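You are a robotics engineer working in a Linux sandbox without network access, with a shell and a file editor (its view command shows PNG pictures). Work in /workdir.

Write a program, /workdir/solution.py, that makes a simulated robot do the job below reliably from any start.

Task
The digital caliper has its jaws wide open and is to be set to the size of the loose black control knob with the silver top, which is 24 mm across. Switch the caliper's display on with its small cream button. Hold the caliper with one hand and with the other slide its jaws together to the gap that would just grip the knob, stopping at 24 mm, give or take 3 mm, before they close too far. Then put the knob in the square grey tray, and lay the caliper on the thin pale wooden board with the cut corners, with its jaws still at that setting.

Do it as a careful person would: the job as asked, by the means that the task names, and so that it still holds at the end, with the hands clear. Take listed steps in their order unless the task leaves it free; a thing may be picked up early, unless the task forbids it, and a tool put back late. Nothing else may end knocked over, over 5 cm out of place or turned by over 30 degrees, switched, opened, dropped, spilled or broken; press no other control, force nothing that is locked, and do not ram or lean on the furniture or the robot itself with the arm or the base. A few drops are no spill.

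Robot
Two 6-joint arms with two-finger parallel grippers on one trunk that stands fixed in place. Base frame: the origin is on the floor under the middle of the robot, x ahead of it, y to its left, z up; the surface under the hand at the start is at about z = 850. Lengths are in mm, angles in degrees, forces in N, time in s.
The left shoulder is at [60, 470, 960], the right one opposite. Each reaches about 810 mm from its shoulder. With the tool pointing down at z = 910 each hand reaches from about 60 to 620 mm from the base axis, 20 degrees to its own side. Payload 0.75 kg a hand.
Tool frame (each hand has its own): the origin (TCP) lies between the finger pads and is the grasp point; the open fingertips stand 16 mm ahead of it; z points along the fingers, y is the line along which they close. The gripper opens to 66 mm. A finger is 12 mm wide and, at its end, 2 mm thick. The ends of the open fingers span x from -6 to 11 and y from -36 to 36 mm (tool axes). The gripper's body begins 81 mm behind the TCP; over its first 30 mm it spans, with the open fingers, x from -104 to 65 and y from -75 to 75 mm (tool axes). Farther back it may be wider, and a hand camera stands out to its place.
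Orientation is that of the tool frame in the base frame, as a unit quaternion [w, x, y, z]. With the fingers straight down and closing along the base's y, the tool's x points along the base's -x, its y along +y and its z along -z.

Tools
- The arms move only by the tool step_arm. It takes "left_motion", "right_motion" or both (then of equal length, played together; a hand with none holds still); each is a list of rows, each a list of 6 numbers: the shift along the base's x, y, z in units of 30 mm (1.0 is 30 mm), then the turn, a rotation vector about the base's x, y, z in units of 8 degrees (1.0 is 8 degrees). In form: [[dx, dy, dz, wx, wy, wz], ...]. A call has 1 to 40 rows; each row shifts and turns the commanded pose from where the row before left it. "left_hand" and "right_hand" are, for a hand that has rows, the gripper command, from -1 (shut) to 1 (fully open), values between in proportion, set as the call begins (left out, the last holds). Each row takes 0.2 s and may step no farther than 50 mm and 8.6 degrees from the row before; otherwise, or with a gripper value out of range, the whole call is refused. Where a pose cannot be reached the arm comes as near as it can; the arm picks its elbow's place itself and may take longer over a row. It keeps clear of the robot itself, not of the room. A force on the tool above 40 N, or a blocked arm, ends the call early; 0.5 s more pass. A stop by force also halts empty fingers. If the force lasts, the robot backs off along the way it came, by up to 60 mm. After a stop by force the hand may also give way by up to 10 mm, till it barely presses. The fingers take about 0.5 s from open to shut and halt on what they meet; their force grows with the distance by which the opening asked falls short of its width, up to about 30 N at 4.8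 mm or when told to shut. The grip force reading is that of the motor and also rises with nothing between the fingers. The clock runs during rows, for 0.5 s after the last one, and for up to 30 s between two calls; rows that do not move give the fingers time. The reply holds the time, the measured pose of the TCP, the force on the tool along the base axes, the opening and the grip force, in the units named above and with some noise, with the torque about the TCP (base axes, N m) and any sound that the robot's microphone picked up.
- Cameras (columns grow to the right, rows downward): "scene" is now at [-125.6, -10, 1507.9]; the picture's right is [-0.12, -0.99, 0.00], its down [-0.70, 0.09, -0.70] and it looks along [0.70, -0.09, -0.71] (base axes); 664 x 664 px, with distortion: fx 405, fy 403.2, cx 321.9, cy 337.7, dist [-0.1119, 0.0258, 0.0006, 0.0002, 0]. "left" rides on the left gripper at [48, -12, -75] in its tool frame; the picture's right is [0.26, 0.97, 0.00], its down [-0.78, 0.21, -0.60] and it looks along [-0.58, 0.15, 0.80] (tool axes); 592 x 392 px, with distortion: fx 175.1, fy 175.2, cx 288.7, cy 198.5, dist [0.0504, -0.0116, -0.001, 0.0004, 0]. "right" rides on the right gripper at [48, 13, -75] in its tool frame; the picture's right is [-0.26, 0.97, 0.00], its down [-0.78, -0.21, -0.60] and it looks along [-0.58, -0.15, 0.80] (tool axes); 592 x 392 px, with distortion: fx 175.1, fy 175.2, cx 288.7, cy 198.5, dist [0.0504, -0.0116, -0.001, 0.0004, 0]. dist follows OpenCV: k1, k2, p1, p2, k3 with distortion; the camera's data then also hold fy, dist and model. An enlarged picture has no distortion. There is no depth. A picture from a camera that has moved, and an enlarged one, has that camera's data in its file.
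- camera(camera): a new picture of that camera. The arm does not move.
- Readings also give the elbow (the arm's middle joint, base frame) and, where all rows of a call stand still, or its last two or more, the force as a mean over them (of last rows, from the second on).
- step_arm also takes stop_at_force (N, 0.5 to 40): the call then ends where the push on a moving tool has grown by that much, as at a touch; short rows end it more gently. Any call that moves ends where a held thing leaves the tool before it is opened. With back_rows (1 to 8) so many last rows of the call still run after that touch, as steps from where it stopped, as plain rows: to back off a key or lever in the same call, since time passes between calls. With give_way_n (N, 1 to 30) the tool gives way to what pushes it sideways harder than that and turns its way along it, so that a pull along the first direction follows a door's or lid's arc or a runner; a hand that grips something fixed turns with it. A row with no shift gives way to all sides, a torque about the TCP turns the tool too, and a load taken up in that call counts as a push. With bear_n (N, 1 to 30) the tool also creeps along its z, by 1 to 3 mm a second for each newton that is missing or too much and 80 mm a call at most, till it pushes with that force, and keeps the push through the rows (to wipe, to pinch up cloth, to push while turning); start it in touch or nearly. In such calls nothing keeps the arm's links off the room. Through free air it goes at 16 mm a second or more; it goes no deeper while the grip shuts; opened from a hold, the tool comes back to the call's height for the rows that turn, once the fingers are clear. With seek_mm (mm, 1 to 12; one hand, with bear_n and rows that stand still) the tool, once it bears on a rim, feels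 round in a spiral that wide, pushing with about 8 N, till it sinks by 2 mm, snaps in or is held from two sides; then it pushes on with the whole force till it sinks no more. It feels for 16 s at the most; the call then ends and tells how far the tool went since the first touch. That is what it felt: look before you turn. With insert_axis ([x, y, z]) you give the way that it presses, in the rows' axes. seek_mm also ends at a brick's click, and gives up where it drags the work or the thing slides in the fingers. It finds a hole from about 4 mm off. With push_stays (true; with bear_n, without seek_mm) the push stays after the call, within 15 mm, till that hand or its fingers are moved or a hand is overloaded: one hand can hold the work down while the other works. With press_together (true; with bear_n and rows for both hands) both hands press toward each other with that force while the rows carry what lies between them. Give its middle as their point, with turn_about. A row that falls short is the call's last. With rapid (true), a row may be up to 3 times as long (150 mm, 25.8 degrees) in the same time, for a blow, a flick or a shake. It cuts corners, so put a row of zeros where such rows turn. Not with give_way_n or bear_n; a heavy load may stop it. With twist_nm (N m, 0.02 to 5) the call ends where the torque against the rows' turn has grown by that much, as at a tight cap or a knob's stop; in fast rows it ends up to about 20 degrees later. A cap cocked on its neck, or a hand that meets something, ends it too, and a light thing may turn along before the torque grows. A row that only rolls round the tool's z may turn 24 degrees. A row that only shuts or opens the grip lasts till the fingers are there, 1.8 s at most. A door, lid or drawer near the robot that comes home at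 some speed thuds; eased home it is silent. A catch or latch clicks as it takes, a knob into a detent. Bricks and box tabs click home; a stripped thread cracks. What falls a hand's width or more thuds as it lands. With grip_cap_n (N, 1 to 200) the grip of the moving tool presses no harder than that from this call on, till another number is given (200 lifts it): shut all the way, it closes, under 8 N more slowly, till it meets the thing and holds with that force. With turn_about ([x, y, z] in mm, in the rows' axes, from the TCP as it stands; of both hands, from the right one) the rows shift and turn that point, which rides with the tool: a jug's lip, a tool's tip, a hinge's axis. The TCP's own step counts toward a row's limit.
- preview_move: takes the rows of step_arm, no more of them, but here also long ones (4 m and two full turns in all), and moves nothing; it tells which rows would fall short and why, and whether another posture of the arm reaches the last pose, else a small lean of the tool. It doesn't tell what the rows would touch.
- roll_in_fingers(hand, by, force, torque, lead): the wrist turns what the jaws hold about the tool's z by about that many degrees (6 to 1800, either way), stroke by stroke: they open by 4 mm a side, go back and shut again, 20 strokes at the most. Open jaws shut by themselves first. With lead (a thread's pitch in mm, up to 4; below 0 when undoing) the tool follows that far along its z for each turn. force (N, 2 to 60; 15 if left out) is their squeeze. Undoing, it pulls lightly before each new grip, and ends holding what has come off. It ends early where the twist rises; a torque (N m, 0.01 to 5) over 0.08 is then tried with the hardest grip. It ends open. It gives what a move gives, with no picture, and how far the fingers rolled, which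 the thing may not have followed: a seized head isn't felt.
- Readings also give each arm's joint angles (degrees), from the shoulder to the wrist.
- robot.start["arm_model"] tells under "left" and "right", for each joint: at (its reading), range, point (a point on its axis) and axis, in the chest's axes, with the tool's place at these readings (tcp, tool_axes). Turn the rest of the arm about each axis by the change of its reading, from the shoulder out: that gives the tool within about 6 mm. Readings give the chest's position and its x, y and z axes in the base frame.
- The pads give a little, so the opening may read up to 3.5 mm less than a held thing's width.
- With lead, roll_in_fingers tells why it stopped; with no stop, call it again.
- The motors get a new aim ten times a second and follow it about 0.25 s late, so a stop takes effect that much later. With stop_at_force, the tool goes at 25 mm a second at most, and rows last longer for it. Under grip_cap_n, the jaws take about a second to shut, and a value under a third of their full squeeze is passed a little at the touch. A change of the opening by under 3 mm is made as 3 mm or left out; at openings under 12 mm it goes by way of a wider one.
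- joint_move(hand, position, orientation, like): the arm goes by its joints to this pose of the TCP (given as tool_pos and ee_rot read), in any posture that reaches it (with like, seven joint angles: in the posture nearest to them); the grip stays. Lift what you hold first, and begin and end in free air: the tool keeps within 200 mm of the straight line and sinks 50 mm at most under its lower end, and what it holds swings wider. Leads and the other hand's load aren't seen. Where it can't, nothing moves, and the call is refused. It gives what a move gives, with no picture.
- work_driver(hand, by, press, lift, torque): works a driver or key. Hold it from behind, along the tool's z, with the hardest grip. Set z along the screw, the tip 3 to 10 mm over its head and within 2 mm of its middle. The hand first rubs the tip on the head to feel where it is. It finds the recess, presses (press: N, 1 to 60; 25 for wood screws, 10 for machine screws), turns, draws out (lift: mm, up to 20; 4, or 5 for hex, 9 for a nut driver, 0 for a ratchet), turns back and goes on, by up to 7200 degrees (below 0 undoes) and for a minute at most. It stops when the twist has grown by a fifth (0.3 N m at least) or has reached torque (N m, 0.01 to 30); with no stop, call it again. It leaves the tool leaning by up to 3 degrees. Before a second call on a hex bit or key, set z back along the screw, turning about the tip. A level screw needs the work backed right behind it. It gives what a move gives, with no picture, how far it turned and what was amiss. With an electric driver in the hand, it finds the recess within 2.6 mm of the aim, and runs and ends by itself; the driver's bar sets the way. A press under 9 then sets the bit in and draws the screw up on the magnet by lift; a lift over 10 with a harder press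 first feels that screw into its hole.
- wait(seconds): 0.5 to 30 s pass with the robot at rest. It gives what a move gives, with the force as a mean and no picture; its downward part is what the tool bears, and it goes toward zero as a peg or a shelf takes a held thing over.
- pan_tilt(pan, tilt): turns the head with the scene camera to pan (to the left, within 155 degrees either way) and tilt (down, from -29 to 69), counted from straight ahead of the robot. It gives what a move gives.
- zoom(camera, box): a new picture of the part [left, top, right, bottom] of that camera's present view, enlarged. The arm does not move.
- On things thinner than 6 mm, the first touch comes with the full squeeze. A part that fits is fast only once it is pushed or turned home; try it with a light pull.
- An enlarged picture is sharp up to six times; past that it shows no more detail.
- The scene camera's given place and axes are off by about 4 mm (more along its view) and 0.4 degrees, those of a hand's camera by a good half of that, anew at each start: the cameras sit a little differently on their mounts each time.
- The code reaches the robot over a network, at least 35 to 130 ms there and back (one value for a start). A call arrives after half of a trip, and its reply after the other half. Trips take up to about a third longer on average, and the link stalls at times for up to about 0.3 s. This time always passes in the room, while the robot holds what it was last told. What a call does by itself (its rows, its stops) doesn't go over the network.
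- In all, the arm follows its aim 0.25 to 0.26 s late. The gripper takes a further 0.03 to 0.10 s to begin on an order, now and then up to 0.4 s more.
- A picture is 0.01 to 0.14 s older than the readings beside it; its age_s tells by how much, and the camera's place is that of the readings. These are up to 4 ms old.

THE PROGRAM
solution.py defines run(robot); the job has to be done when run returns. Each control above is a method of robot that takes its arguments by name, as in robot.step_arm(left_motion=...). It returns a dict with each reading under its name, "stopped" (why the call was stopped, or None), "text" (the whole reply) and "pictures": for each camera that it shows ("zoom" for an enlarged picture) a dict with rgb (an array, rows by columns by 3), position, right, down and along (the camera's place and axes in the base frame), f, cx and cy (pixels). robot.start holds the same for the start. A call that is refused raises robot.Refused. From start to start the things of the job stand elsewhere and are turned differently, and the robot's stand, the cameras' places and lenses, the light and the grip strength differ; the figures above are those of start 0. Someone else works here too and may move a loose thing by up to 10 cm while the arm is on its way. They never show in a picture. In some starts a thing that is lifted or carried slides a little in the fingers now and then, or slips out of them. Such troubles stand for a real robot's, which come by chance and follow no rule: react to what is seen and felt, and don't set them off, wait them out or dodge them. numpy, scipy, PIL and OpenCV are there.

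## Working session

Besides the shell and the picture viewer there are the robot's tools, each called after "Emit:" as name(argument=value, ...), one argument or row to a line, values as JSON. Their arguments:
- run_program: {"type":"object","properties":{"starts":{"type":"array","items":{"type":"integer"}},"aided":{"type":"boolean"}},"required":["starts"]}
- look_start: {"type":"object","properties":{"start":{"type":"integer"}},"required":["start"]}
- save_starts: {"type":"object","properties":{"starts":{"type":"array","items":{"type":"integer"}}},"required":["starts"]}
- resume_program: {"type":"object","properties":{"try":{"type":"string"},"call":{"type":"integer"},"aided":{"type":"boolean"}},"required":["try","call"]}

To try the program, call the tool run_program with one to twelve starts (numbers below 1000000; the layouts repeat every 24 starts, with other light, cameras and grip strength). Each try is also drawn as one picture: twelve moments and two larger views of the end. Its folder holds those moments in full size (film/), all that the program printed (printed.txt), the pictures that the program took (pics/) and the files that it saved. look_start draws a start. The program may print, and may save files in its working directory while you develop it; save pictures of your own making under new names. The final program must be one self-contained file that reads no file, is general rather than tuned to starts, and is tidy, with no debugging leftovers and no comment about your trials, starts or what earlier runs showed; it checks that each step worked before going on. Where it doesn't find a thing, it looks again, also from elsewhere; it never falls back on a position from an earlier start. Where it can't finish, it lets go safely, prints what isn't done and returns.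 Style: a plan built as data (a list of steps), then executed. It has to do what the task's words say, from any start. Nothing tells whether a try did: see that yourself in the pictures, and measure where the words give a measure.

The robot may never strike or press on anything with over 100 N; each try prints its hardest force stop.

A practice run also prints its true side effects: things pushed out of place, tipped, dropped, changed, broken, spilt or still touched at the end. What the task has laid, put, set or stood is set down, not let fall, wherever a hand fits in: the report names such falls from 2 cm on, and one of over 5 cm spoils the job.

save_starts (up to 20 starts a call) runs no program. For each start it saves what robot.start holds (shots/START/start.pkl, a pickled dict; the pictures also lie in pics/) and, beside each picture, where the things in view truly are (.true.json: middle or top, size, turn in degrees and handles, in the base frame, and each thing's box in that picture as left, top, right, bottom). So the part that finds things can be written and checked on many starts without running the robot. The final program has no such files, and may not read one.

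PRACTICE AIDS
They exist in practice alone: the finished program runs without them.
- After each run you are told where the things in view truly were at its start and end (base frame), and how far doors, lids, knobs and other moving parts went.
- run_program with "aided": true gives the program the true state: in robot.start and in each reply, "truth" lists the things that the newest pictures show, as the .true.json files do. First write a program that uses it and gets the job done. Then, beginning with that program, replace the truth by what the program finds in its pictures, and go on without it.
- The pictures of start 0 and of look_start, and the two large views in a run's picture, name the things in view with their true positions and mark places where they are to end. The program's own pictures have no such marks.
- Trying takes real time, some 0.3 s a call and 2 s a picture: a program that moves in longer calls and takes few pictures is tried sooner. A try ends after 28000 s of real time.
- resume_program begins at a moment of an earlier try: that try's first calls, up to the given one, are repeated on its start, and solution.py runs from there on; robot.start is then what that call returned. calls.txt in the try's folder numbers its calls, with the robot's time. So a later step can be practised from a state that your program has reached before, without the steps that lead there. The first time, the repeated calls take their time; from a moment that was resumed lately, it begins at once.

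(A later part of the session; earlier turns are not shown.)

```bash
cd /workdir; cat src/e_survey.py src/c_things.py
```

```text
# ---------------------------------------------------------------- finding the things

SEARCH_WINDOWS = [np.array((430.0, y)) for y in (-330, -30, 270)]
SEARCH_REACH = (270, 150)


class Survey:
    """Where the things lie while both hands stand back; each is sought when first asked for."""

    def __init__(self, robot, hands):
        self.robot, self.hands = robot, hands
        self.overview = View(robot.camera(camera="scene")["pictures"]["scene"], "scene")

    def find_in(self, view, pattern, hidden):
        """An enlarged view of a pattern and its pose, or None if this view doesn't show it."""
        view = view.without(hidden)
        places = [place for centre in SEARCH_WINDOWS for place in
                  search(view, pattern, centre, SEARCH_REACH, pattern.grain, count=2)]
        for _, xy, _ in sorted(places, key=lambda place: -place[0])[:4]:
            close = view.enlarged(self.robot, np.r_[xy, BENCH_Z], 190).without(hidden)
            rating, xy, yaw = search(close, pattern, xy, 25, 0.6 * pattern.grain)[0]
            if rating > pattern.enough:
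                return close, flat_pose(xy, yaw)
        return None

    def find(self, pattern, hidden=()):
        """Seek a pattern with the head's camera, and failing that with each hand's."""
        found = self.find_in(self.overview, pattern, hidden)
        for hand in self.hands:
            if found is None:
                hand.move(hand.lookout)
                found = self.find_in(hand.look(), pattern, hidden)
                hand.stand_back()
        if found is None:
            raise Retry(f"the {pattern.name} is nowhere to be seen")
        return found

    @cached_property
    def caliper_sighting(self):
        view, slider = self.find(SLIDER)
        _, xy, yaw = search(view, BEAM, carried(slider, (-60, 0, 0))[:2], 80, BEAM.grain,
                            yaws=yaw_of(slider) + np.arange(-7, 8, 1.5))[0]
        pose = flat_pose(xy, yaw)
        guess = Fit(pose, carried(np.linalg.inv(pose), slider[:3, 3])[0])
        fit = fit_edges(view, CALIPER_MODEL, guess, CALIPER_MIDDLE, (4, 2, 3), (8, 5, 3, 2))
        if fit.support < 0.5:
            raise Retry("the caliper's outline is unclear")
        return view, fit

    @property
    def caliper(self):
        fit = self.caliper_sighting[1]
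        return replace(fit, pose=levelled(fit.pose, fit.pose[2, 3] - BENCH_Z))

    @property
    def caliper_parts(self):
        return caliper_solids(self.caliper_sighting[1], rim=6)

    @cached_property
    def tray(self):
        return self.find(TRAY)[1]

    @cached_property
    def knob(self):
        return self.find(KNOB, self.caliper_parts)[1]

    @cached_property
    def board(self):
        return self.find(BOARD, self.caliper_parts)[1]

    def display_is_on(self):
        return display_contrast(*self.caliper_sighting) > 0.25

    def jaws_are_set(self):
        return abs(self.caliper.gap - TARGET_GAP) < 2

    def knob_is_in_tray(self):
        return depth_inside(TRAY_RIM, self.tray, self.knob[:3, 3]) > 8

    def caliper_is_on_board(self):
        points = carried(self.caliper.pose, [CALIPER_MIDDLE, CALIPER_BALANCE])
        return (min(depth_inside(BOARD_OUTLINE, self.board, point) for point in points) > 15
                and np.linalg.norm(points[0, :2] - self.board[:2, 3]) < 32)

# ---------------------------------------------------------------- the things

# The caliper's frame: the origin lies under the middle of the beam at the fixed jaw's face,
# x runs to the tail and the jaws point along -y. The slider's frame lies the gap further on.
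FIXED_JAW = np.array([(0, 12), (-8, 22), (-10, -8), (-4, -47), (0, -47), (0, -11)], float)
MOVING_JAW = np.array([(0, -17), (0, -47), (4, -47), (15.5, -17)], float)
SCALE = box(1.9, 212.8, -6.6, 6.6)
TAIL_CAP = box(214.4, 220.6, -8.8, 8.8)
CASE = box(1.5, 62.5, -14, 14)
DISPLAY = box(7.8, 43.8, -6, 8)
BEAM_TOP, CASE_TOP = 3.8, 13.0
CREAM_BUTTON = np.array([33.8, -10.2, 14.0])
CALIPER_MIDDLE = np.array([105.0, -12.5, 0.0])
CALIPER_BALANCE = np.array([75.0, -3.0, 0.0])
CALIPER_OUTLINE = np.array([(-8, 22), (-10, -8), (-4, -47), (75, -47), (221, -9), (221, 9)], float)

BOARD_HALF = np.array([(76, 0), (75, 6), (55, 41), (50, 47), (42, 49.5), (-62, 45.5),
                       (-71, 41), (-75, 33)])
BOARD_OUTLINE = np.vstack([BOARD_HALF, BOARD_HALF[::-1] * (1, -1)])
BOARD_TOP, KNOB_TOP, TRAY_TOP, TRAY_FLOOR = 8.0, 14.0, 25.0, 4.0
TRAY_RIM = box(-56, 56, -51, 51)
KNOB_FOOT = disc(0, 0, 12)


def brighter(mean, part, other, full):
    """How clearly one part is brighter than another, from 0 to nearly 1."""
    return np.tanh(np.maximum(mean(part, "tone") - mean(other, "tone"), 0) / full)


def rate_slider(mean):
    return (brighter(mean, "display", "case", 0.6) * brighter(mean, "around", "case", 0.8)
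            * brighter(mean, "around", "jaw", 0.6) * mean("around", "wood")
            * mean("scale", "grey") * mean("display", "grey"))


def rate_beam(mean):
    return brighter(mean, "around", "ends", 1.0) * mean("around", "wood") * mean("scale", "grey")


def rate_knob(mean):
    return (brighter(mean, "top", "body", 0.6) * brighter(mean, "around", "body", 0.7)
            * mean("top", "grey"))


def rate_tray(mean):
    return (mean("around", "wood") * (1 - mean("inside", "wood")) ** 2
            * ramp(mean("inside", "light"), 0.25, 0.4))


def rate_board(mean):
    unevenness = mean("face", "tone_squared") - mean("face", "tone") ** 2
    paleness = mean("around", "redness") - mean("face", "redness")
    return (brighter(mean, "face", "figure", 0.08) * brighter(mean, "face", "side", 0.4)
            * ramp(paleness, -0.02, 0.05) * ramp(unevenness, 0.025, 0.003)
            * mean("face", "wood") ** 4 * mean("figure", "wood") ** 4)


SLIDER = Pattern("caliper", CASE_TOP, 2.5, rate_slider, 0.25, np.arange(0, 360, 8), [
    ("around", box(-14, 78, -54, 22), 0, 0),
    ("beam", box(-14, 78, -8, 8), 0, BEAM_TOP),
    ("scale", box(-14, 78, -6, 6), BEAM_TOP, BEAM_TOP),
    ("jaw", MOVING_JAW, 0, BEAM_TOP),
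    ("case", CASE, 0, CASE_TOP),
    ("display", DISPLAY, CASE_TOP, CASE_TOP)])
BEAM = Pattern("caliper's beam", BEAM_TOP, 1.5, rate_beam, 0.25, np.arange(0, 360, 3), [
    ("around", box(-22, 0, -47, 20), 0, 0),
    ("around", box(214, 232, -12, 12), 0, 0),
    ("ends", FIXED_JAW, 0, BEAM_TOP),
    ("ends", TAIL_CAP, 0, BEAM_TOP),
    ("scale", SCALE, BEAM_TOP, BEAM_TOP)])
KNOB = Pattern("knob", KNOB_TOP, 1.5, rate_knob, 0.35, np.zeros(1), [
    ("around", disc(0, 0, 19), 0, KNOB_TOP),
    ("body", KNOB_FOOT, 0, 3),
    ("body", disc(0, 0, 9.5), 0, KNOB_TOP),
    ("top", disc(0, 0, 6.7), KNOB_TOP, KNOB_TOP)])
TRAY = Pattern("tray", TRAY_TOP, 4.0, rate_tray, 0.65, np.arange(0, 180, 10), [
    ("around", TRAY_RIM * 1.2, 0, TRAY_TOP),
    ("wall", TRAY_RIM, 0, TRAY_TOP),
    ("inside", TRAY_RIM, TRAY_TOP, TRAY_TOP)])
BOARD = Pattern("board", BOARD_TOP, 3.0, rate_board, 0.25, np.arange(0, 360, 6), [
    ("around", BOARD_OUTLINE * (1.2, 1.3), 0, BOARD_TOP),
    ("side", BOARD_OUTLINE, 0, BOARD_TOP),
    ("face", BOARD_OUTLINE * 0.98, BOARD_TOP, BOARD_TOP),
    ("figure", disc(0, -3, 23) * (1.5, 1), BOARD_TOP, BOARD_TOP)])


def edge_table(chain, top, bottom=None, slides=0, closed=False, spacing=2.5):
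    """Rows (x, y, tangent x, tangent y, top, bottom, slides) along an anticlockwise outline:
    that of a black solid, or with no bottom that of a bright patch on black."""
    chain = np.asarray(chain, float)
    if bottom is None:
        chain, bottom = chain[::-1], top
    rows = []
    for start, end in zip(chain, np.roll(chain, -1, axis=0) if closed else chain[1:]):
        length = np.linalg.norm(end - start)
        count = max(1, int(length / spacing))
        rows += [(*(start + (end - start) * (k + 0.5) / count), *((end - start) / length),
                  top, bottom, slides) for k in range(count)]
    return np.array(rows)


def outline_from(table, eye, gap):
    """The table's edges as seen from eye: a wall that faces the eye ends at its foot."""
    xy = table[:, :2] + np.outer(table[:, 6], (gap, 0))
    faces_eye = ((eye[:2] - xy) * table[:, [3, 2]] * (1, -1)).sum(axis=1) > 0
    points = np.c_[xy, np.where(faces_eye, table[:, 5], table[:, 4])]
    return points, np.c_[table[:, 2:4], np.zeros(len(table))], table[:, 6]


CALIPER_EDGES = np.vstack([
    edge_table(SCALE, BEAM_TOP, closed=True),
    edge_table([(4, -7.8), (210, -7.8)], BEAM_TOP, 0, spacing=5),
    edge_table([(210, 7.8), (4, 7.8)], BEAM_TOP, 0, spacing=5),
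    edge_table(FIXED_JAW, 3.4, 0),
    edge_table(TAIL_CAP, 5.5, 0),
    edge_table(MOVING_JAW, 3.4, 0, slides=1),
    edge_table(DISPLAY, CASE_TOP, slides=1, closed=True, spacing=2),
    edge_table(disc(*CREAM_BUTTON[:2], 3.15, 12), 13.7, slides=1, closed=True)])
KNOB_EDGES = np.vstack([
    edge_table(disc(0, 0, 6.8, 32), KNOB_TOP, closed=True),
    edge_table(disc(0, 0, 11.9, 32), 2.5, 0, closed=True)])


def passes_through(points, eye, low, high):
    """Whether the sight line from each point to the eye runs through a box."""
    sight = eye - points + 1e-9
    near, far = np.sort([(low - points) / sight, (high - points) / sight], axis=0)
    return np.maximum(near.max(axis=1), 0) < far.min(axis=1)


def caliper_outline(eye, gap):
    points, tangents, slides = outline_from(CALIPER_EDGES, eye, gap)
    seen = ~passes_through(points, eye, (gap, -15, -1), (gap + 64, 15, CASE_TOP - 0.5))
    return points[seen], tangents[seen], slides[seen]


def knob_outline(eye, gap):
    points, tangents, slides = outline_from(KNOB_EDGES, eye, gap)
    seen = ~passes_through(points, eye, (-8, -8, 0), (8, 8, KNOB_TOP - 0.5))
    return points[seen], tangents[seen], slides[seen]


CALIPER_MODEL = Model("caliper", "light", caliper_outline)
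KNOB_MODEL = Model("knob", "light", knob_outline)
TRAY_MODEL = Model("tray", "wood", partial(
    outline_from, edge_table(TRAY_RIM, TRAY_TOP, TRAY_TOP, closed=True, spacing=4)))


def finger_model(width):
    """The model of both fingertips' outlines in the tool frame, at an opening."""
    outline = np.array([(14.15, 12.5, -10), (8.7, 1.9, 16), (8.7, 0, 16), (-1, 0, 16),
                        (-6, 0, -10)]) + (0, width / 2, 0)
    points, tangents = [], []
    for side, (corner, count) in product((1, -1), ((0, 14), (2, 6), (3, 14))):
        start, end = outline[corner:corner + 2] * (1, side, 1)
        points += list(np.linspace(start, end, count + 2)[1:-1])
        tangents += [side * (end - start) / np.linalg.norm(end - start)] * count
    edges = np.array(points), np.array(tangents), np.zeros(len(points))
    return Model("fingers", "light", lambda eye, gap: edges)



def display_contrast(view, caliper):
    """How much darker than its ground the figures on the caliper's display are, from 0 to 1."""
    x, y = np.meshgrid(np.arange(10, 42, 0.5), np.arange(-4, 6.1, 0.5))
    points = np.dstack([x + caliper.gap, y, np.full_like(x, CASE_TOP)])
    light = view.sample("light", view.project(carried(caliper.pose, points)))
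    return 1 - np.percentile(light, 10) / np.percentile(light, 90)


def caliper_solids(caliper, rim):
    """The corners of the caliper's convex parts in the base frame, each widened by a rim."""
    parts = ((FIXED_JAW, BEAM_TOP), (box(0, 221, -9, 9), BEAM_TOP),
             (MOVING_JAW + (caliper.gap, 0), BEAM_TOP),
             (box(0, 63, -20, 14) + (caliper.gap, 0), CASE_TOP))
    widened = [((outline[:, None] + disc(0, 0, rim, 8)).reshape(-1, 2), top)
               for outline, top in parts]
    return [carried(caliper.pose, np.vstack([at_height(outline, 0), at_height(outline, top)]))
            for outline, top in widened]
```

```bash
cd /workdir; cat src/a_geometry.py src/b_vision.py; grep -v ' move \| feel \|open_to\|look shift' runs/010_start2/trace.txt | cut -c1-150
```

```text
"""Switch a digital caliper on, set it to the size of a knob, and put both away.

The head camera finds the things on the bench. Each hand then fits a model of the thing to
its own camera's picture, which tells where its fingertips truly are, and closes in on that.
Lengths are in mm and angles in degrees; a pose is a 4 x 4 matrix in the base frame.
"""
from dataclasses import dataclass, replace
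from functools import cache, cached_property, partial
from itertools import dropwhile, pairwise, product
from typing import Callable

import cv2
import numpy as np
from scipy.spatial.transform import Rotation

BENCH_Z = 850.0
TARGET_GAP = 24.0


class Retry(Exception):
    """A step did not come off and is to be begun again."""


# ---------------------------------------------------------------- geometry

def make_pose(position=(0, 0, 0), turn=(0, 0, 0)):
    """The pose at a position, turned by a rotation vector."""
    pose = np.eye(4)
    pose[:3, :3] = cv2.Rodrigues(np.radians(np.asarray(turn, float)))[0]
    pose[:3, 3] = position
    return pose


def flat_pose(xy, yaw, height=0.0):
    """The pose of a thing that lies level at a height over the bench."""
    return make_pose((xy[0], xy[1], BENCH_Z + height), (0, 0, yaw))


def raised(pose, height):
    return make_pose((0, 0, height)) @ pose


def carried(pose, points):
    """Points of a frame, in the frame that its pose is given in."""
    return np.asarray(points, float) @ pose[:3, :3].T + pose[:3, 3]


def twist(start, goal):
    """The shift and the rotation vector that take one pose to another."""
    turn = Rotation.from_matrix(goal[:3, :3] @ start[:3, :3].T).as_rotvec(degrees=True)
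    return np.r_[goal[:3, 3] - start[:3, 3], turn]


def distance(pose, other):
    return float(np.linalg.norm(pose[:3, 3] - other[:3, 3]))


def bearing(vector):
    return float(np.degrees(np.arctan2(vector[1], vector[0])))


def yaw_of(pose):
    return bearing(pose[:2, 0])


def levelled(pose, height=0.0):
    return flat_pose(pose[:2, 3], yaw_of(pose), height)


def wrapped(angle):
    return (angle + 180.0) % 360.0 - 180.0


def ramp(value, low, high):
    return np.clip((value - low) / (high - low), 0.0, 1.0)


def box(x0, x1, y0, y1):
    return np.array([(x0, y0), (x1, y0), (x1, y1), (x0, y1)], float)


def disc(x, y, radius, corners=16):
    angles = np.arange(corners) * 2 * np.pi / corners
    return np.c_[x + radius * np.cos(angles), y + radius * np.sin(angles)]


def at_height(outline, height):
    return np.c_[outline, np.full(len(outline), height)]


def depth_inside(outline, pose, point):
    """How far a point lies within the outline of a thing at a pose; below 0 if outside."""
    x, y, _ = carried(np.linalg.inv(pose), point)
    return cv2.pointPolygonTest(np.float32(outline), (x, y), True)


# ---------------------------------------------------------------- pictures

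class View:
    """A picture with its camera, and how far each pixel looks like wood, grey or black."""

    def __init__(self, picture, camera, shift=(0, 0, 0)):
        self.picture, self.camera, self.shift = picture, camera, shift
        self.rgb = picture["rgb"].astype(np.float32)
        self.position = np.asarray(picture["position"], float)
        self.axes = np.array([picture["right"], picture["down"], picture["along"]], float)
        self.focal = np.array([picture["f"], picture.get("fy", picture["f"])])
        self.middle = np.array([picture["cx"], picture["cy"]])
        self.distortion = picture.get("dist", np.zeros(5))
        self.size = np.array(self.rgb.shape[1::-1])

    @property
    def eye(self):
        return self.position + self.shift

    def enlarged(self, robot, point, radius):
        """A new picture of the part of this view that lies within radius of a point."""
        half = self.focal[0] * radius / np.linalg.norm(point - self.eye)
        half = np.minimum(max(half, self.size[0] / 12) * self.size / self.size[0], self.size / 2)
        middle = np.clip(self.project(point), half, self.size - half)
        box_ = [int(edge) for edge in (*(middle - half), *(middle + half))]
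        return View(robot.zoom(camera=self.camera, box=box_)["pictures"]["zoom"],
                    self.camera, self.shift)

    def without(self, solids):
        """This view with convex solids, given by their corners, painted over from around."""
        mask = np.zeros(self.rgb.shape[:2], np.uint8)
        for corners in solids:
            cv2.fillConvexPoly(mask, cv2.convexHull(np.int32(self.project(corners).round())), 1)
        rgb = cv2.inpaint(np.uint8(self.rgb), mask, 3, cv2.INPAINT_TELEA)
        return View(dict(self.picture, rgb=rgb), self.camera, self.shift)

    def project(self, points):
        """The pixels of points; those out of the lens's field fall far outside the picture."""
        local = (np.asarray(points, float) - self.eye) @ self.axes.T
        depth = np.maximum(local[..., 2], 1.0)
        x, y = local[..., 0] / depth, local[..., 1] / depth
        k1, k2, p1, p2, _ = self.distortion
        r2 = np.minimum(x * x + y * y, 4.5)
        gain = 1 + k1 * r2 + k2 * r2 * r2
        bent = np.stack([x * gain + 2 * p1 * x * y + p2 * (r2 + 2 * x * x),
                         y * gain + p1 * (r2 + 2 * y * y) + 2 * p2 * x * y], -1)
        return self.middle + self.focal * bent

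    def shows(self, pixels, border=2):
        return np.all((pixels > border) & (pixels < self.size - 1 - border), axis=-1)

    def sample(self, layer, pixels):
        """A layer's values at a table of pixels, 0 outside the picture."""
        pixels = np.clip(pixels, -1e4, 1e4).astype(np.float32)
        return cv2.remap(self.layers[layer], pixels[..., 0], pixels[..., 1], cv2.INTER_LINEAR)

    @cached_property
    def layers(self):
        """Brightness and kinds of surface, all judged against the bench's wood."""
        rgb = cv2.GaussianBlur(self.rgb, (0, 0), 0.6)
        light = rgb @ np.float32([0.4, 0.4, 0.2])
        warmth = np.log((rgb[..., 0] + 10) / (rgb[..., 2] + 10))
        bench = (warmth > 0.25) & (light > np.percentile(light, 60))
        if bench.sum() < 100:
            bench = light >= np.percentile(light, 90)
        light = light / max(np.median(light[bench]), 1.0)
        warm = ramp(warmth - np.median(warmth[bench]), -0.42, -0.22)
        wood = warm * ramp(light, 0.28, 0.42)
        grey = (1 - warm) * ramp(light, 0.36, 0.56)
        tone = np.log(light + 0.05)
        redness = np.log((rgb[..., 0] + 10) / (rgb[..., 1] + 10))
        layers = dict(light=light, tone=tone, tone_squared=tone ** 2, wood=wood, grey=grey,
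                      black=1 - wood - grey, redness=np.clip(redness - np.median(redness[bench]),
                                                             -0.06, 0.06))
        return {name: layer.astype(np.float32) for name, layer in layers.items()}


@dataclass
class Pattern:
    """How a thing looks from above: solids (part, outline, bottom, top) in painting order,
    and a rating made from the means of a view's layers over those parts."""
    name: str
    height: float
    grain: float
    rate: Callable
    enough: float
    yaws: np.ndarray
    solids: list


def paint(pattern, yaw, lean, step):
    """Masks of the pattern's parts, as seen from a camera that stands off by lean per mm up."""
    size = int(max(np.hypot(*outline.T).max() + np.hypot(*lean) * abs(pattern.height - bottom)
                   for _, outline, bottom, _ in pattern.solids) / step) + 2
    turn = make_pose(turn=(0, 0, yaw))[:2, :2]
    masks = {}
    for name, outline, bottom, top in pattern.solids:
        corners = np.vstack([outline @ turn.T + lean * (pattern.height - z)
                             for z in (bottom, top)])
        fine = np.zeros((8 * size + 4,) * 2, np.uint8)
        hull = cv2.convexHull(np.round((corners / step + size) * 4 + 1.5).astype(np.int32))
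        cv2.fillConvexPoly(fine, hull, 1)
        cover = cv2.resize(fine.astype(np.float32), None, fx=0.25, fy=0.25,
                           interpolation=cv2.INTER_AREA)
        for other in masks:
            masks[other] *= 1 - cover
        masks[name] = masks.get(name, 0) + cover
    return {name: mask / max(mask.sum(), 1e-6) for name, mask in masks.items()}


def search(view, pattern, centre, reach, step, yaws=None, count=1):
    """The best places of a pattern within reach of centre, each as (rating, xy, yaw)."""
    z = BENCH_Z + pattern.height
    lean = (view.eye[:2] - centre) / (view.eye[2] - z)
    rim = int(max(np.hypot(*solid[1].T).max() for solid in pattern.solids) / step) + 2
    nx, ny = (np.broadcast_to(reach, 2) / step).astype(int) + rim
    x, y = np.meshgrid(centre[0] + step * np.arange(-nx, nx + 1),
                       centre[1] + step * np.arange(-ny, ny + 1))
    pixels = view.project(np.dstack([x, y, np.full_like(x, z)]))
    plan = {name: view.sample(name, pixels) for name in view.layers}
    yaws = pattern.yaws if yaws is None else yaws
    inner = np.s_[rim:-rim, rim:-rim]
    best, best_yaw = np.zeros(x[inner].shape), np.zeros(x[inner].shape)
    for yaw in yaws:
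        masks = paint(pattern, yaw, lean, step)
        rating = pattern.rate(
            cache(lambda part, layer: cv2.filter2D(plan[layer], -1, masks[part])[inner]))
        best_yaw[rating > best] = yaw
        best = np.maximum(best, rating)
    places = []
    for _ in range(count):
        at = np.unravel_index(best.argmax(), best.shape)
        xy = np.array([x[inner][at], y[inner][at]])
        places.append((float(best[at]), xy, float(best_yaw[at])))
        best[np.hypot(x[inner] - xy[0], y[inner] - xy[1]) < rim * step] = 0
    return places


@dataclass
class Fit:
    """A model's pose as a camera sees it, and how well the picture bears that out."""
    pose: np.ndarray
    gap: float = 0.0
    matched: int = 0
    support: float = 0.0

    def place(self, grip):
        """The pose of a hand whose grip is given in the frame of the part that slides."""
        return self.pose @ make_pose((self.gap, 0, 0)) @ grip


@dataclass
class Model:
    """The edges of a thing, as steps in one of a view's layers. outline(eye, gap) gives their
    visible points, their tangents, and how far each moves along x with the gap."""
    name: str
    layer: str
    outline: Callable


def match_edges(view, layer, points, tangents, reach):
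    """For each point of an edge the nearest step from dark on its left to bright on its right:
    the point's pixel, the edge's normal, the step's distance along it, a weight, and whether
    the point lies in the open, that is in the picture and not behind something black."""
    pixels = view.project(points)
    along = view.project(points + 0.1 * tangents) - pixels
    normals = along[:, ::-1] * (-1, 1) / (np.linalg.norm(along, axis=1, keepdims=True) + 1e-9)
    offsets = np.arange(-reach - 1, reach + 1.1, 0.5)
    probes = pixels[:, None] + offsets[:, None] * normals[:, None]
    light = view.sample(layer, probes)
    slope = np.gradient(light, 0.5, axis=1) * view.shows(probes)
    peak = (slope * np.exp(-0.5 * (offsets / reach) ** 2))[:, 1:-1].argmax(axis=1) + 1
    before, top, after = (slope[np.arange(len(peak)), peak + k] for k in (-1, 0, 1))
    vertex = 0.5 * (before - after) / np.minimum(before - 2 * top + after, -1e-9)
    weights = ramp(top, 0.02, 0.06) * (top >= before) * (top >= after)
    in_the_open = view.shows(pixels) & (light[:, np.abs(offsets) <= 3].max(axis=1) > 0.35)
    return pixels, normals, offsets[peak] + 0.5 * np.clip(vertex, -1, 1), weights, in_the_open


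def fit_edges(view, model, guess, pivot, spread, reaches):
    """Shift and turn a model from a guess until its edges lie on those of the picture.

    spread is the doubt in (shift, turn about pivot, gap) before the fit, and reaches are the
    distances in pixels at which edges are sought, from coarse to fine."""
    to_pivot, from_pivot = make_pose(pivot), make_pose(-np.asarray(pivot, float))
    stiffness = np.diag(1.0 / np.repeat(spread, (3, 3, 1)) ** 2)

    def posed(change):
        return guess.pose @ to_pivot @ make_pose(change[:3], change[3:6]) @ from_pivot

    change = np.zeros(7)
    for reach in np.repeat(reaches, 2):
        now = posed(change)
        eye = carried(np.linalg.inv(now), view.eye)
        points, tangents, slides = model.outline(eye, guess.gap + change[6])
        pixels, normals, offsets, weights, in_the_open = match_edges(
            view, model.layer, carried(now, points), tangents @ now[:3, :3].T, reach)
        columns = []
        for nudge in 0.01 * np.eye(7):
            moved = carried(posed(change + nudge), points + np.outer(slides, (nudge[6], 0, 0)))
            columns.append(((view.project(moved) - pixels) * normals).sum(axis=1) / 0.01)
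        jacobian, update, scale = np.array(columns).T, np.zeros(7), reach / 4
        for _ in range(5):
            misses = offsets - jacobian @ update
            trust = weights / (1 + (misses / scale) ** 2) ** 2 / (2 * scale) ** 2
            normal = jacobian.T @ (jacobian * trust[:, None]) + stiffness
            update = np.linalg.solve(normal, jacobian.T @ (trust * offsets) - stiffness @ change)
        change += update
    matched = int(((weights > 0.3) & (np.abs(misses) < 0.4 * reaches[-1]) & in_the_open).sum())
    return Fit(posed(change), guess.gap + change[6], matched, matched / max(in_the_open.sum(), 1))


    rating caliper 0.6 [411.0, 12.0]
 [5] found caliper [411.0, 12.5] -88 scene
    rating caliper's beam 0.54 [413.0, 81.0]
    display 0.02 gap 69.52 support 0.81 z -1.9 tilt [0.3, 0.9]
Next: switch the caliper's display on.
    sight caliper moved [-6.5, 6.4, 2.5] tilt [2.2, -0.1] yaw -91.3 z 0.9 gap 69.7 246 0.94
    sight caliper moved [0.2, -1.4, -0.6] tilt [2.6, -0.2] yaw -91.3 z 0.3 gap 69.6 141 0.95
 [19] right touched err [0.1, 1.9, -0.0] [0.4, -0.3, 0.4] F [-0.0, -1.0, 8.0]
    rating caliper 0.51 [411.0, 12.0]
 [25] found caliper [411.0, 12.5] -88 scene
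    rating caliper's beam 0.54 [413.0, 81.0]
    display 0.57 gap 69.2 support 0.87 z -5.2 tilt [0.3, 0.9]
Next: slide the jaws to the knob's size.
    sight caliper moved [-3.3, 1.6, 7.6] tilt [1.1, -0.5] yaw -93.0 z 2.8 gap 69.1 263 0.88
    sight caliper moved [0.2, -1.9, -0.0] tilt [0.8, -0.6] yaw -93.2 z 2.7 gap 69.2 236 0.87
    sight caliper moved [0.3, -0.0, -0.3] tilt [0.8, -0.5] yaw -93.2 z 2.5 gap 69.1 227 0.86
 [38] right touched err [0.8, 0.5, -0.2] [0.4, -0.1, 0.0] F [3.0, -0.0, 11.0]
    sight caliper moved [-4.3, 3.6, 4.0] tilt [0.2, 3.0] yaw -88.2 z -0.8 gap 69.2 160 0.84
    sight caliper moved [1.4, 0.0, -0.1] tilt [0.3, 3.1] yaw -88.3 z -0.9 gap 69.2 180 0.89
    sight caliper moved [0.5, 0.0, 0.3] tilt [0.2, 3.1] yaw -88.3 z -0.6 gap 69.2 175 0.89
    sight caliper moved [1.0, -0.5, 0.4] tilt [0.2, 3.1] yaw -88.1 z 0.1 gap 31.3 202 0.85
    sight caliper moved [0.1, 0.2, 0.1] tilt [0.2, 3.1] yaw -88.1 z 0.2 gap 28.1 207 0.84
    sight caliper moved [0.1, 0.1, 0.1] tilt [0.1, 3.3] yaw -88.2 z 0.3 gap 25.2 217 0.85
    sight caliper moved [-0.2, -0.1, -0.0] tilt [0.1, 3.3] yaw -88.1 z 0.3 gap 22.6 222 0.85
    sight caliper moved [0.1, -0.2, 0.1] tilt [0.2, 3.2] yaw -88.0 z 0.4 gap 22.8 229 0.88
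    sight caliper moved [-0.0, -0.0, -0.1] tilt [0.2, 3.1] yaw -88.0 z 0.3 gap 23.1 222 0.85
    sight caliper moved [0.4, 0.1, 0.0] tilt [0.1, 3.2] yaw -88.2 z 0.3 gap 24.8 219 0.86
    rating caliper 0.52 [414.0, 58.0]
 [75] found caliper [413.5, 57.5] -88 scene
    rating caliper's beam 0.36 [416.0, 81.0]
    display 0.54 gap 24.66 support 0.9 z -2.6 tilt [0.3, 0.7]
    rating tray 0.94 [574.0, 192.0]
 [76] found tray [574.0, 191.6] 100 scene
    rating knob 0.83 [502.0, 99.0]
 [77] found knob [502.0, 99.0] 0 scene
Next: put the knob in the tray.
    sight knob moved [-3.1, 6.9, -1.8] tilt [-0.7, 1.3] yaw -0.1 z -1.8 gap 0.0 46 0.9
    sight knob moved [2.0, 0.3, -0.7] tilt [-0.3, 2.0] yaw -0.1 z -2.5 gap 0.0 51 1.0
    sight tray moved [-3.6, 5.1, -1.4] tilt [-1.1, 2.7] yaw 99.2 z -1.4 gap 0.0 62 0.78
 [98] left touched err [0.6, -1.0, -3.3] [-0.3, -0.3, -0.2] F [-10.0, 5.0, 3.0]
    rating caliper 0.52 [414.0, 58.0]
 [105] found caliper [413.5, 57.5] -88 scene
    rating caliper's beam 0.37 [416.0, 81.0]
    display 0.55 gap 24.68 support 0.91 z -2.6 tilt [0.2, 0.7]
    rating tray 0.93 [574.0, 192.0]
 [106] found tray [574.0, 191.6] 100 scene
    rating knob 0.8 [576.0, 189.0]
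 [107] found knob [576.1, 189.3] 0 scene
    rating board 0.65 [427.0, -244.0]
 [108] found board [427.0, -244.2] -120 scene
Next: lay the caliper on the board.
    sight caliper moved [-5.3, 5.3, 5.3] tilt [1.8, -0.3] yaw -91.7 z 3.0 gap 24.8 171 0.92
    sight caliper moved [-0.1, 0.2, -0.2] tilt [1.8, -0.2] yaw -91.7 z 2.8 gap 24.9 159 0.94
 [128] right touched err [0.8, -0.2, 4.2] [0.0, -0.5, 0.0] F [3.0, 2.0, 9.0]
    rating caliper 0.52 [461.0, -176.0]
 [135] found caliper [461.0, -176.5] -104 scene
    rating caliper's beam 0.34 [468.0, -151.0]
    display 0.57 gap 26.68 support 0.91 z -0.4 tilt [0.4, 0.6]
Next: slide the jaws to the knob's size.
    rating tray 0.93 [574.0, 192.0]
 [136] found tray [574.0, 191.6] 100 scene
    rating board 0.39 [425.0, -246.0]
 [137] found board [425.2, -246.0] -120 scene
    rating knob 0.8 [576.0, 189.0]
 [138] found knob [575.5, 189.3] 0 scene
    sight caliper moved [-6.6, 3.2, 11.2] tilt [1.2, -0.9] yaw -105.1 z 11.2 gap 26.7 163 0.88
    sight caliper moved [-0.6, -1.4, 0.6] tilt [1.2, -0.9] yaw -105.3 z 11.8 gap 26.6 146 0.91
 [155] right touched err [0.2, 2.4, 7.8] [0.9, -0.1, -0.1] F [-5.0, -7.0, 5.0]
    rating caliper 0.54 [354.0, 85.0]
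 [162] found caliper [353.5, 85.0] -88 scene
    rating caliper's beam 0.33 [353.0, 110.0]
    display 0.55 gap 24.31 support 0.86 z -3.0 tilt [0.3, 0.6]
    rating tray 0.93 [574.0, 192.0]
 [163] found tray [574.0, 191.6] 100 scene
    rating knob 0.8 [576.0, 189.0]
 [164] found knob [576.1, 189.3] 0 scene
    rating board 0.65 [427.0, -244.0]
 [165] found board [427.0, -244.2] -120 scene
Next: lay the caliper on the board.
    sight caliper moved [-6.7, 5.7, 5.4] tilt [1.7, -0.1] yaw -89.6 z 2.9 gap 24.3 170 0.92
    sight caliper moved [0.0, -0.6, -0.3] tilt [1.8, -0.1] yaw -89.6 z 2.6 gap 24.3 148 0.94
 [185] right touched err [1.9, 1.6, 7.0] [0.7, -0.8, -0.2] F [2.0, 1.0, 6.0]
    rating caliper 0.5 [461.0, -173.0]
 [192] found caliper [461.0, -173.0] -104 scene
    rating caliper's beam 0.34 [468.0, -149.0]
    display 0.56 gap 24.5 support 0.92 z -0.4 tilt [0.4, 0.5]
    rating tray 0.93 [574.0, 192.0]
 [193] found tray [574.0, 191.6] 100 scene
    rating knob 0.8 [576.0, 189.0]
 [194] found knob [576.1, 189.3] 0 scene
    rating board 0.5 [425.0, -246.0]
 [195] found board [425.2, -246.0] -120 scene
The job is done.
```

```bash
cd /workdir; grep -v ' move \| feel \|open_to\|look shift' runs/010_start6/trace.txt | cut -c1-150 | head -90; cat runs/010_start3/printed.txt | cut -c1-600 | head -50
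```

```text
    rating caliper 0.65 [328.0, 88.0]
 [5] found caliper [328.5, 87.5] 0 scene
    rating caliper's beam 0.52 [256.0, 86.0]
    display 0.01 gap 70.56 support 0.91 z 5.1 tilt [0.1, -0.2]
Next: switch the caliper's display on.
    sight caliper moved [4.3, 1.4, -3.4] tilt [1.1, -1.4] yaw -5.6 z 1.5 gap 70.4 193 0.86
    sight caliper moved [-0.6, -0.5, -0.3] tilt [1.0, -0.9] yaw -5.7 z 1.3 gap 70.2 247 0.94
 [19] left touched err [3.9, -1.2, -0.5] [-0.7, -0.6, 0.2] F [6.0, -7.0, 14.0]
    rating caliper 0.64 [331.0, 85.0]
 [25] found caliper [331.0, 85.0] 0 scene
    rating caliper's beam 0.52 [258.0, 85.0]
    display 0.01 gap 73.21 support 0.9 z 4.8 tilt [0.2, -0.2]
Next: switch the caliper's display on.
    sight caliper moved [4.3, 1.2, -3.3] tilt [1.2, -1.3] yaw -5.6 z 1.3 gap 73.0 188 0.86
    sight caliper moved [-0.2, -0.6, -0.5] tilt [1.2, -0.8] yaw -5.7 z 0.8 gap 72.8 233 0.91
 [36] left touched err [2.5, 0.5, -0.2] [-0.1, -0.6, 0.2] F [8.0, -8.0, 14.0]
    rating caliper 0.51 [334.0, 86.0]
 [42] found caliper [333.5, 86.5] 0 scene
    rating caliper's beam 0.51 [257.0, 85.0]
    display 0.54 gap 75.9 support 0.9 z 4.9 tilt [0.2, -0.1]
Next: slide the jaws to the knob's size.
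    rating tray 0.89 [510.0, 248.0]
 [43] found tray [510.0, 248.4] 160 scene
    rating board 0.57 [371.0, -291.0]
 [44] found board [371.2, -291.0] -102 scene
    rating knob 0.85 [452.0, 142.0]
 [45] found knob [452.5, 141.6] 0 scene
    sight caliper moved [3.7, 2.6, -3.5] tilt [2.2, 0.3] yaw -5.2 z 1.3 gap 75.9 182 0.89
    sight caliper moved [-0.7, -1.3, -0.6] tilt [2.8, 0.0] yaw -5.2 z 0.8 gap 75.9 173 0.91
 [66] left touched err [2.1, -1.0, -1.2] [-0.5, -0.6, 0.3] F [2.0, -1.0, 9.0]
    rating caliper 0.43 [348.0, 38.0]
 [73] found caliper [348.5, 37.5] -80 scene
    rating caliper's beam 0.47 [340.0, 115.0]
    display 0.55 gap 77.06 support 0.86 z 1.8 tilt [-0.0, 0.2]
Next: slide the jaws to the knob's size.
    sight caliper moved [4.4, 4.8, 7.7] tilt [3.4, -1.2] yaw -83.1 z 9.4 gap 76.9 270 0.9
    sight caliper moved [0.8, -2.3, -0.3] tilt [3.1, -1.6] yaw -83.4 z 9.1 gap 76.7 235 0.87
 [85] right touched err [1.6, 0.1, 0.0] [0.5, -0.3, -0.3] F [-1.0, -4.0, 10.0]
    sight caliper moved [4.8, 1.0, -0.4] tilt [0.7, -3.4] yaw -89.0 z 1.3 gap 77.1 152 0.87
    sight caliper moved [-2.5, -0.4, -0.6] tilt [0.4, -3.7] yaw -89.2 z 0.7 gap 77.1 174 0.92
    sight caliper moved [-2.6, -1.9, -0.1] tilt [0.6, -3.5] yaw -90.4 z 0.9 gap 29.3 205 0.86
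    sight caliper moved [-0.2, 0.0, -0.0] tilt [0.6, -3.6] yaw -90.5 z 0.9 gap 27.0 205 0.87
    sight caliper moved [0.2, 2.8, 0.2] tilt [0.5, -3.6] yaw -90.6 z 1.2 gap 27.9 201 0.89
    sight caliper moved [-0.3, -2.5, 0.3] tilt [0.6, -3.3] yaw -90.6 z 1.5 gap 22.1 217 0.88
    sight caliper moved [-0.1, 0.2, -0.2] tilt [0.6, -3.3] yaw -90.7 z 1.3 gap 21.5 217 0.88
    sight caliper moved [0.9, -0.2, -0.3] tilt [0.6, -3.3] yaw -90.9 z 1.0 gap 24.8 201 0.86
    rating caliper 0.46 [351.0, 90.0]
 [120] found caliper [351.0, 90.0] -88 scene
    rating caliper's beam 0.36 [347.0, 115.0]
    display 0.54 gap 25.27 support 0.88 z 1.6 tilt [-0.0, 0.3]
    rating tray 0.89 [510.0, 248.0]
 [121] found tray [510.0, 248.4] 160 scene
    rating knob 0.85 [452.0, 142.0]
 [122] found knob [452.5, 141.6] 0 scene
Next: put the knob in the tray.
    sight knob moved [-2.0, 1.8, 1.6] tilt [1.8, -1.1] yaw -0.0 z 1.6 gap 0.0 48 0.94
    sight knob moved [-1.2, -1.3, -0.4] tilt [2.1, -1.4] yaw -0.0 z 1.2 gap 0.0 47 0.92
Beginning again: the tray is not where it was.
 [146] left touched err [1.2, -2.3, -0.5] [-0.5, -0.6, -0.3] F [6.0, -6.0, 13.0]
    rating caliper 0.46 [351.0, 90.0]
 [153] found caliper [351.0, 90.0] -88 scene
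    rating caliper's beam 0.36 [347.0, 115.0]
    display 0.55 gap 25.25 support 0.87 z 1.7 tilt [-0.0, 0.3]
    rating tray 0.89 [510.0, 248.0]
 [154] found tray [510.0, 248.4] 160 scene
    rating knob 0.85 [455.0, 141.0]
 [155] found knob [454.6, 140.7] 0 scene
Next: put the knob in the tray.
    sight knob moved [-0.8, 1.5, 1.0] tilt [2.2, -0.8] yaw -0.0 z 1.0 gap 0.0 50 0.98
    sight knob moved [-1.8, -1.1, 0.2] tilt [2.0, -1.2] yaw -0.0 z 1.2 gap 0.0 48 0.94
Beginning again: the tray is not where it was.
 [177] left touched err [1.3, -1.4, 0.0] [-0.2, -0.2, -0.2] F [2.0, -2.0, 12.0]
    rating caliper 0.46 [351.0, 90.0]
 [184] found caliper [351.0, 90.0] -88 scene
    rating caliper's beam 0.36 [347.0, 115.0]
    display 0.54 gap 25.29 support 0.87 z 1.9 tilt [-0.1, 0.2]
    rating tray 0.89 [510.0, 248.0]
 [185] found tray [510.0, 248.4] 160 scene
    rating knob 0.85 [456.0, 139.0]
 [186] found knob [456.1, 139.2] 0 scene
Next: put the knob in the tray.
    sight knob moved [-1.4, 1.8, 1.6] tilt [2.0, -1.0] yaw -0.0 z 1.6 gap 0.0 51 1.0
    sight knob moved [-1.6, -1.5, -0.5] tilt [1.8, -1.4] yaw -0.0 z 1.1 gap 0.0 50 0.98
Beginning again: the tray is not where it was.
 [208] left touched err [2.5, -1.2, 0.0] [-0.3, -0.9, -0.4] F [1.0, -1.0, 10.0]
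    rating caliper 0.46 [351.0, 90.0]
 [215] found caliper [351.0, 90.0] -88 scene
    rating caliper's beam 0.36 [347.0, 115.0]
    display 0.55 gap 25.28 support 0.85 z 1.8 tilt [-0.1, 0.4]
    rating tray 0.89 [510.0, 248.0]
[204] The job is done.
calls 204 real 448
```

```bash
cd /workdir; sed -n '/Next: slide the jaws/,/Next: put the knob/p' runs/010_start6/trace.txt | cut -c1-150 | sed -n '38,100p'; echo; sed -n '/Next: slide the jaws/,/Next: put the knob/p' runs/010_start2/trace.txt | cut -c1-150 | sed -n '26,58p'
```

```text
 [73] found caliper [348.5, 37.5] -80 scene
    rating caliper's beam 0.47 [340.0, 115.0]
    display 0.55 gap 77.06 support 0.86 z 1.8 tilt [-0.0, 0.2]
Next: slide the jaws to the knob's size.
 [74] right move [364.0, -90.0, 960.0] hd -83 err [-12.5, 0.5, -10.9] [-2.0, 2.2, 0.8] F [-12.0, -10.0, -1.0] w 65.9
 [75] right move [364.0, -90.0, 915.0] hd -83 err [1.6, -2.4, 0.5] [-0.1, -0.3, 0.0] F [3.0, 2.0, 5.0] w 65.9
 [76] right look shift [4.0, 0.5, -1.7]
    sight caliper moved [4.4, 4.8, 7.7] tilt [3.4, -1.2] yaw -83.1 z 9.4 gap 76.9 270 0.9
 [77] right open_to 37 -> 37.0 0.1
 [78] right move [368.0, -85.0, 897.0] hd -82 err [-1.5, -0.5, -1.8] [-0.3, 0.0, -0.2] F [2.0, 1.0, 6.0] w 37.0
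 [79] right look shift [4.0, 0.5, -1.7]
    sight caliper moved [0.8, -2.3, -0.3] tilt [3.1, -1.6] yaw -83.4 z 9.1 gap 76.7 235 0.87
 [80] right move [369.0, -87.0, 882.0] hd -82 err [0.0, -0.5, 0.0] [-0.3, -0.1, 0.0] F [2.0, 2.0, 6.0] w 37.0
 [81] right feel [369.0, -87.0, 880.0] hd -82 err [-0.3, -0.8, 0.2] [-0.3, 0.0, -0.1] F [3.0, 2.0, 6.0] w 37.0
 [82] right feel [369.0, -87.0, 878.0] hd -82 err [-0.9, -1.2, -0.8] [-0.4, 0.1, -0.1] F [-0.0, -0.0, 5.0] w 37.0
 [83] right feel [369.0, -87.0, 876.0] hd -82 err [0.2, -0.8, 0.9] [0.2, 0.0, 0.1] F [-3.0, -4.0, 7.0] w 37.2
 [84] right feel [369.0, -87.0, 874.0] hd -82 err [1.3, -0.1, 3.0] [0.4, -0.2, -0.3] F [-1.0, -4.0, 10.0] w 37.2
 [85] right feel [369.0, -87.0, 872.0] hd -82 err [1.6, 0.1, 5.0] [0.5, -0.3, -0.3] F [-1.0, -4.0, 10.0] w 37.2
 [85] right touched err [1.6, 0.1, 0.0] [0.5, -0.3, -0.3] F [-1.0, -4.0, 10.0]
 [86] right open_to 0 -> 14.8 33.1
 [87] left move [352.0, 6.0, 963.0] hd 97 err [-10.4, -3.3, -14.9] [0.8, 1.7, -0.4] F [-12.0, 15.0, -2.0] w 65.9
 [88] left move [352.0, 6.0, 918.0] hd 97 err [0.8, -0.4, 0.9] [-0.1, 0.1, -0.1] F [2.0, -2.0, 7.0] w 65.9
 [89] left look shift [0.3, 1.1, 1.2]
    sight caliper moved [4.8, 1.0, -0.4] tilt [0.7, -3.4] yaw -89.0 z 1.3 gap 77.1 152 0.87
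 [90] left open_to 50 -> 50.0 0.1
 [91] left move [357.0, 7.0, 892.0] hd 89 err [-0.7, 1.1, -1.9] [0.2, 0.4, -0.1] F [-5.0, 5.0, 4.0] w 50.0
 [92] left look shift [0.3, 1.1, 1.2]
    sight caliper moved [-2.5, -0.4, -0.6] tilt [0.4, -3.7] yaw -89.2 z 0.7 gap 77.1 174 0.92
 [93] left move [354.0, 7.0, 872.0] hd 88 err [0.1, -0.8, 1.4] [-0.2, -0.3, 0.1] F [4.0, -2.0, 6.0] w 50.0
 [94] left move [354.0, 7.0, 872.0] hd 88 err [-1.0, 0.8, -1.6] [0.2, 0.2, -0.2] F [-12.0, 13.0, 0.0] w 50.0
 [95] left move [354.0, 7.0, 872.0] hd 88 err [1.4, -0.3, 0.4] [-0.1, -0.0, 0.4] F [-6.0, 8.0, -2.0] w 50.0
 [96] left open_to 0 -> 28.0 32.8
 [97] left move [354.0, 53.0, 873.0] hd 89 err [-3.5, -0.7, -0.1] [-0.2, 0.4, -0.7] F [10.0, -14.0, -4.0] w 28.0
 [98] left look shift [0.3, 1.1, 1.2]
    sight caliper moved [-2.6, -1.9, -0.1] tilt [0.6, -3.5] yaw -90.4 z 0.9 gap 29.3 205 0.86
 [99] left move [351.0, 56.0, 873.0] hd 88 err [-0.3, -0.6, 0.1] [0.2, -0.0, 0.2] F [8.0, -13.0, -5.0] w 28.0
 [100] left look shift [0.3, 1.1, 1.2]
    sight caliper moved [-0.2, 0.0, -0.0] tilt [0.6, -3.6] yaw -90.5 z 0.9 gap 27.0 205 0.87
 [101] left move [351.0, 58.0, 873.0] hd 88 err [-0.1, -1.5, 0.0] [0.0, -0.0, -0.1] F [8.0, -13.0, -6.0] w 28.0
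 [102] left look shift [0.3, 1.1, 1.2]
    sight caliper moved [0.2, 2.8, 0.2] tilt [0.5, -3.6] yaw -90.6 z 1.2 gap 27.9 201 0.89
 [103] left move [350.0, 60.0, 873.0] hd 88 err [0.1, 0.1, -0.3] [0.1, 0.0, -0.2] F [9.0, -13.0, -5.0] w 28.0
 [104] left look shift [0.3, 1.1, 1.2]
    sight caliper moved [-0.3, -2.5, 0.3] tilt [0.6, -3.3] yaw -90.6 z 1.5 gap 22.1 217 0.88
 [105] left move [351.0, 58.0, 873.0] hd 88 err [0.1, 2.7, 0.3] [0.0, 0.2, -0.0] F [-8.0, 8.0, 4.0] w 28.0
 [106] left look shift [0.3, 1.1, 1.2]
    sight caliper moved [-0.1, 0.2, -0.2] tilt [0.6, -3.3] yaw -90.7 z 1.3 gap 21.5 217 0.88
 [107] left move [351.0, 58.0, 873.0] hd 88 err [0.8, -0.5, 0.1] [0.0, -0.0, -0.2] F [-13.0, 12.0, 1.0] w 28.0
 [108] left look shift [0.3, 1.1, 1.2]
    sight caliper moved [0.9, -0.2, -0.3] tilt [0.6, -3.3] yaw -90.9 z 1.0 gap 24.8 201 0.86
 [109] left open_to 46 -> 46.1 0.1
 [110] left move [352.0, 57.0, 909.0] hd 89 err [0.9, 0.4, -0.7] [-0.1, 0.3, 0.6] F [-2.0, -1.0, -10.0] w 46.1
 [111] left move [353.0, 57.0, 958.0] hd 90 err [1.8, -0.6, -0.6] [-0.0, 0.0, 0.1] F [-1.0, -1.0, -10.0] w 46.1
 [112] left move [304.0, 442.0, 1061.0] hd 180 err [2.7, 3.9, 3.6] [-0.0, -2.3, 0.6] F [-10.0, -1.0, -8.0] w 46.1
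 [113] left open_to 66 -> 65.9 0.1
 [114] right open_to 38 -> 37.4 0.0
 [115] right move [374.0, -87.0, 912.0] hd -82 err [-0.5, -1.0, -2.5] [-0.1, 0.3, -0.1] F [-1.0, 0.0, -10.0] w 37.9
 [116] right move [373.0, -88.0, 960.0] hd -83 err [2.0, 1.1, 1.3] [0.0, 0.2, -0.0] F [0.0, -1.0, -9.0] w 37.9
 [117] right move [304.0, -442.0, 1061.0] hd 180 err [4.9, 4.1, 4.3] [1.8, -2.1, 1.3] F [-9.0, -0.0, -11.0] w 37.9
 [118] right open_to 66 -> 65.9 0.0
    rating caliper 0.46 [351.0, 90.0]
 [120] found caliper [351.0, 90.0] -88 scene
    rating caliper's beam 0.36 [347.0, 115.0]

 [45] left look shift [1.7, -0.1, -4.7]
    sight caliper moved [1.4, 0.0, -0.1] tilt [0.3, 3.1] yaw -88.3 z -0.9 gap 69.2 180 0.89
 [46] left move [414.0, -15.0, 886.0] hd 94 err [-1.7, 0.1, -0.5] [0.2, 0.2, -0.1] F [-16.0, 14.0, 0.0] w 49.9
 [47] left look shift [1.7, -0.1, -4.7]
    sight caliper moved [0.5, 0.0, 0.3] tilt [0.2, 3.1] yaw -88.3 z -0.6 gap 69.2 175 0.89
 [48] left move [414.0, -15.0, 871.0] hd 94 err [0.6, -0.5, 0.6] [-0.2, -0.0, 0.1] F [3.0, -4.0, 6.0] w 49.9
 [49] left open_to 0 -> 28.1 32.7
 [50] left move [414.0, 24.0, 871.0] hd 94 err [0.8, -2.6, 0.5] [-0.1, 0.1, -0.0] F [16.0, -14.0, -4.0] w 28.1
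 [51] left look shift [1.7, -0.1, -4.7]
    sight caliper moved [1.0, -0.5, 0.4] tilt [0.2, 3.1] yaw -88.1 z 0.1 gap 31.3 202 0.85
 [52] left move [414.0, 25.0, 872.0] hd 94 err [-0.0, 0.2, 0.1] [0.0, -0.2, 0.0] F [17.0, -14.0, -2.0] w 28.1
 [53] left look shift [1.7, -0.1, -4.7]
    sight caliper moved [0.1, 0.2, 0.1] tilt [0.2, 3.1] yaw -88.1 z 0.2 gap 28.1 207 0.84
 [54] left move [414.0, 28.0, 872.0] hd 94 err [-0.0, -0.1, 0.0] [0.0, 0.0, 0.0] F [14.0, -16.0, -4.0] w 28.1
 [55] left look shift [1.7, -0.1, -4.7]
    sight caliper moved [0.1, 0.1, 0.1] tilt [0.1, 3.3] yaw -88.2 z 0.3 gap 25.2 217 0.85
 [56] left move [414.0, 29.0, 872.0] hd 94 err [-0.1, 1.1, -0.1] [0.0, 0.0, 0.0] F [14.0, -15.0, -5.0] w 28.1
 [57] left look shift [1.7, -0.1, -4.7]
    sight caliper moved [-0.2, -0.1, -0.0] tilt [0.1, 3.3] yaw -88.1 z 0.3 gap 22.6 222 0.85
 [58] left move [414.0, 29.0, 872.0] hd 94 err [-0.1, 1.3, 0.0] [0.1, -0.1, 0.0] F [-2.0, 6.0, 4.0] w 28.1
 [59] left look shift [1.7, -0.1, -4.7]
    sight caliper moved [0.1, -0.2, 0.1] tilt [0.2, 3.2] yaw -88.0 z 0.4 gap 22.8 229 0.88
 [60] left move [414.0, 29.0, 872.0] hd 94 err [-0.0, 0.9, 0.1] [0.1, -0.1, 0.1] F [-8.0, 9.0, 3.0] w 28.1
 [61] left look shift [1.7, -0.1, -4.7]
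    sight caliper moved [-0.0, -0.0, -0.1] tilt [0.2, 3.1] yaw -88.0 z 0.3 gap 23.1 222 0.85
 [62] left move [414.0, 29.0, 872.0] hd 94 err [0.5, -0.7, -0.1] [-0.0, 0.1, -0.1] F [-16.0, 13.0, 2.0] w 28.1
 [63] left look shift [1.7, -0.1, -4.7]
    sight caliper moved [0.4, 0.1, 0.0] tilt [0.1, 3.2] yaw -88.2 z 0.3 gap 24.8 219 0.86
 [64] left open_to 46 -> 46.0 0.1
 [65] left move [415.0, 28.0, 907.0] hd 94 err [0.8, -0.5, -4.4] [0.3, -0.2, -0.0] F [-1.0, 0.0, -10.0] w 46.0
 [66] left move [415.0, 27.0, 952.0] hd 94 err [0.0, -0.5, -1.4] [-0.0, 0.0, 0.1] F [-0.0, 1.0, -9.0] w 46.0
 [67] left move [304.0, 442.0, 1061.0] hd 180 err [2.1, -3.2, 12.1] [-1.0, -2.7, -0.3] F [1.0, -2.0, -9.0] w 46.0
 [68] left open_to 66 -> 65.9 0.0
```

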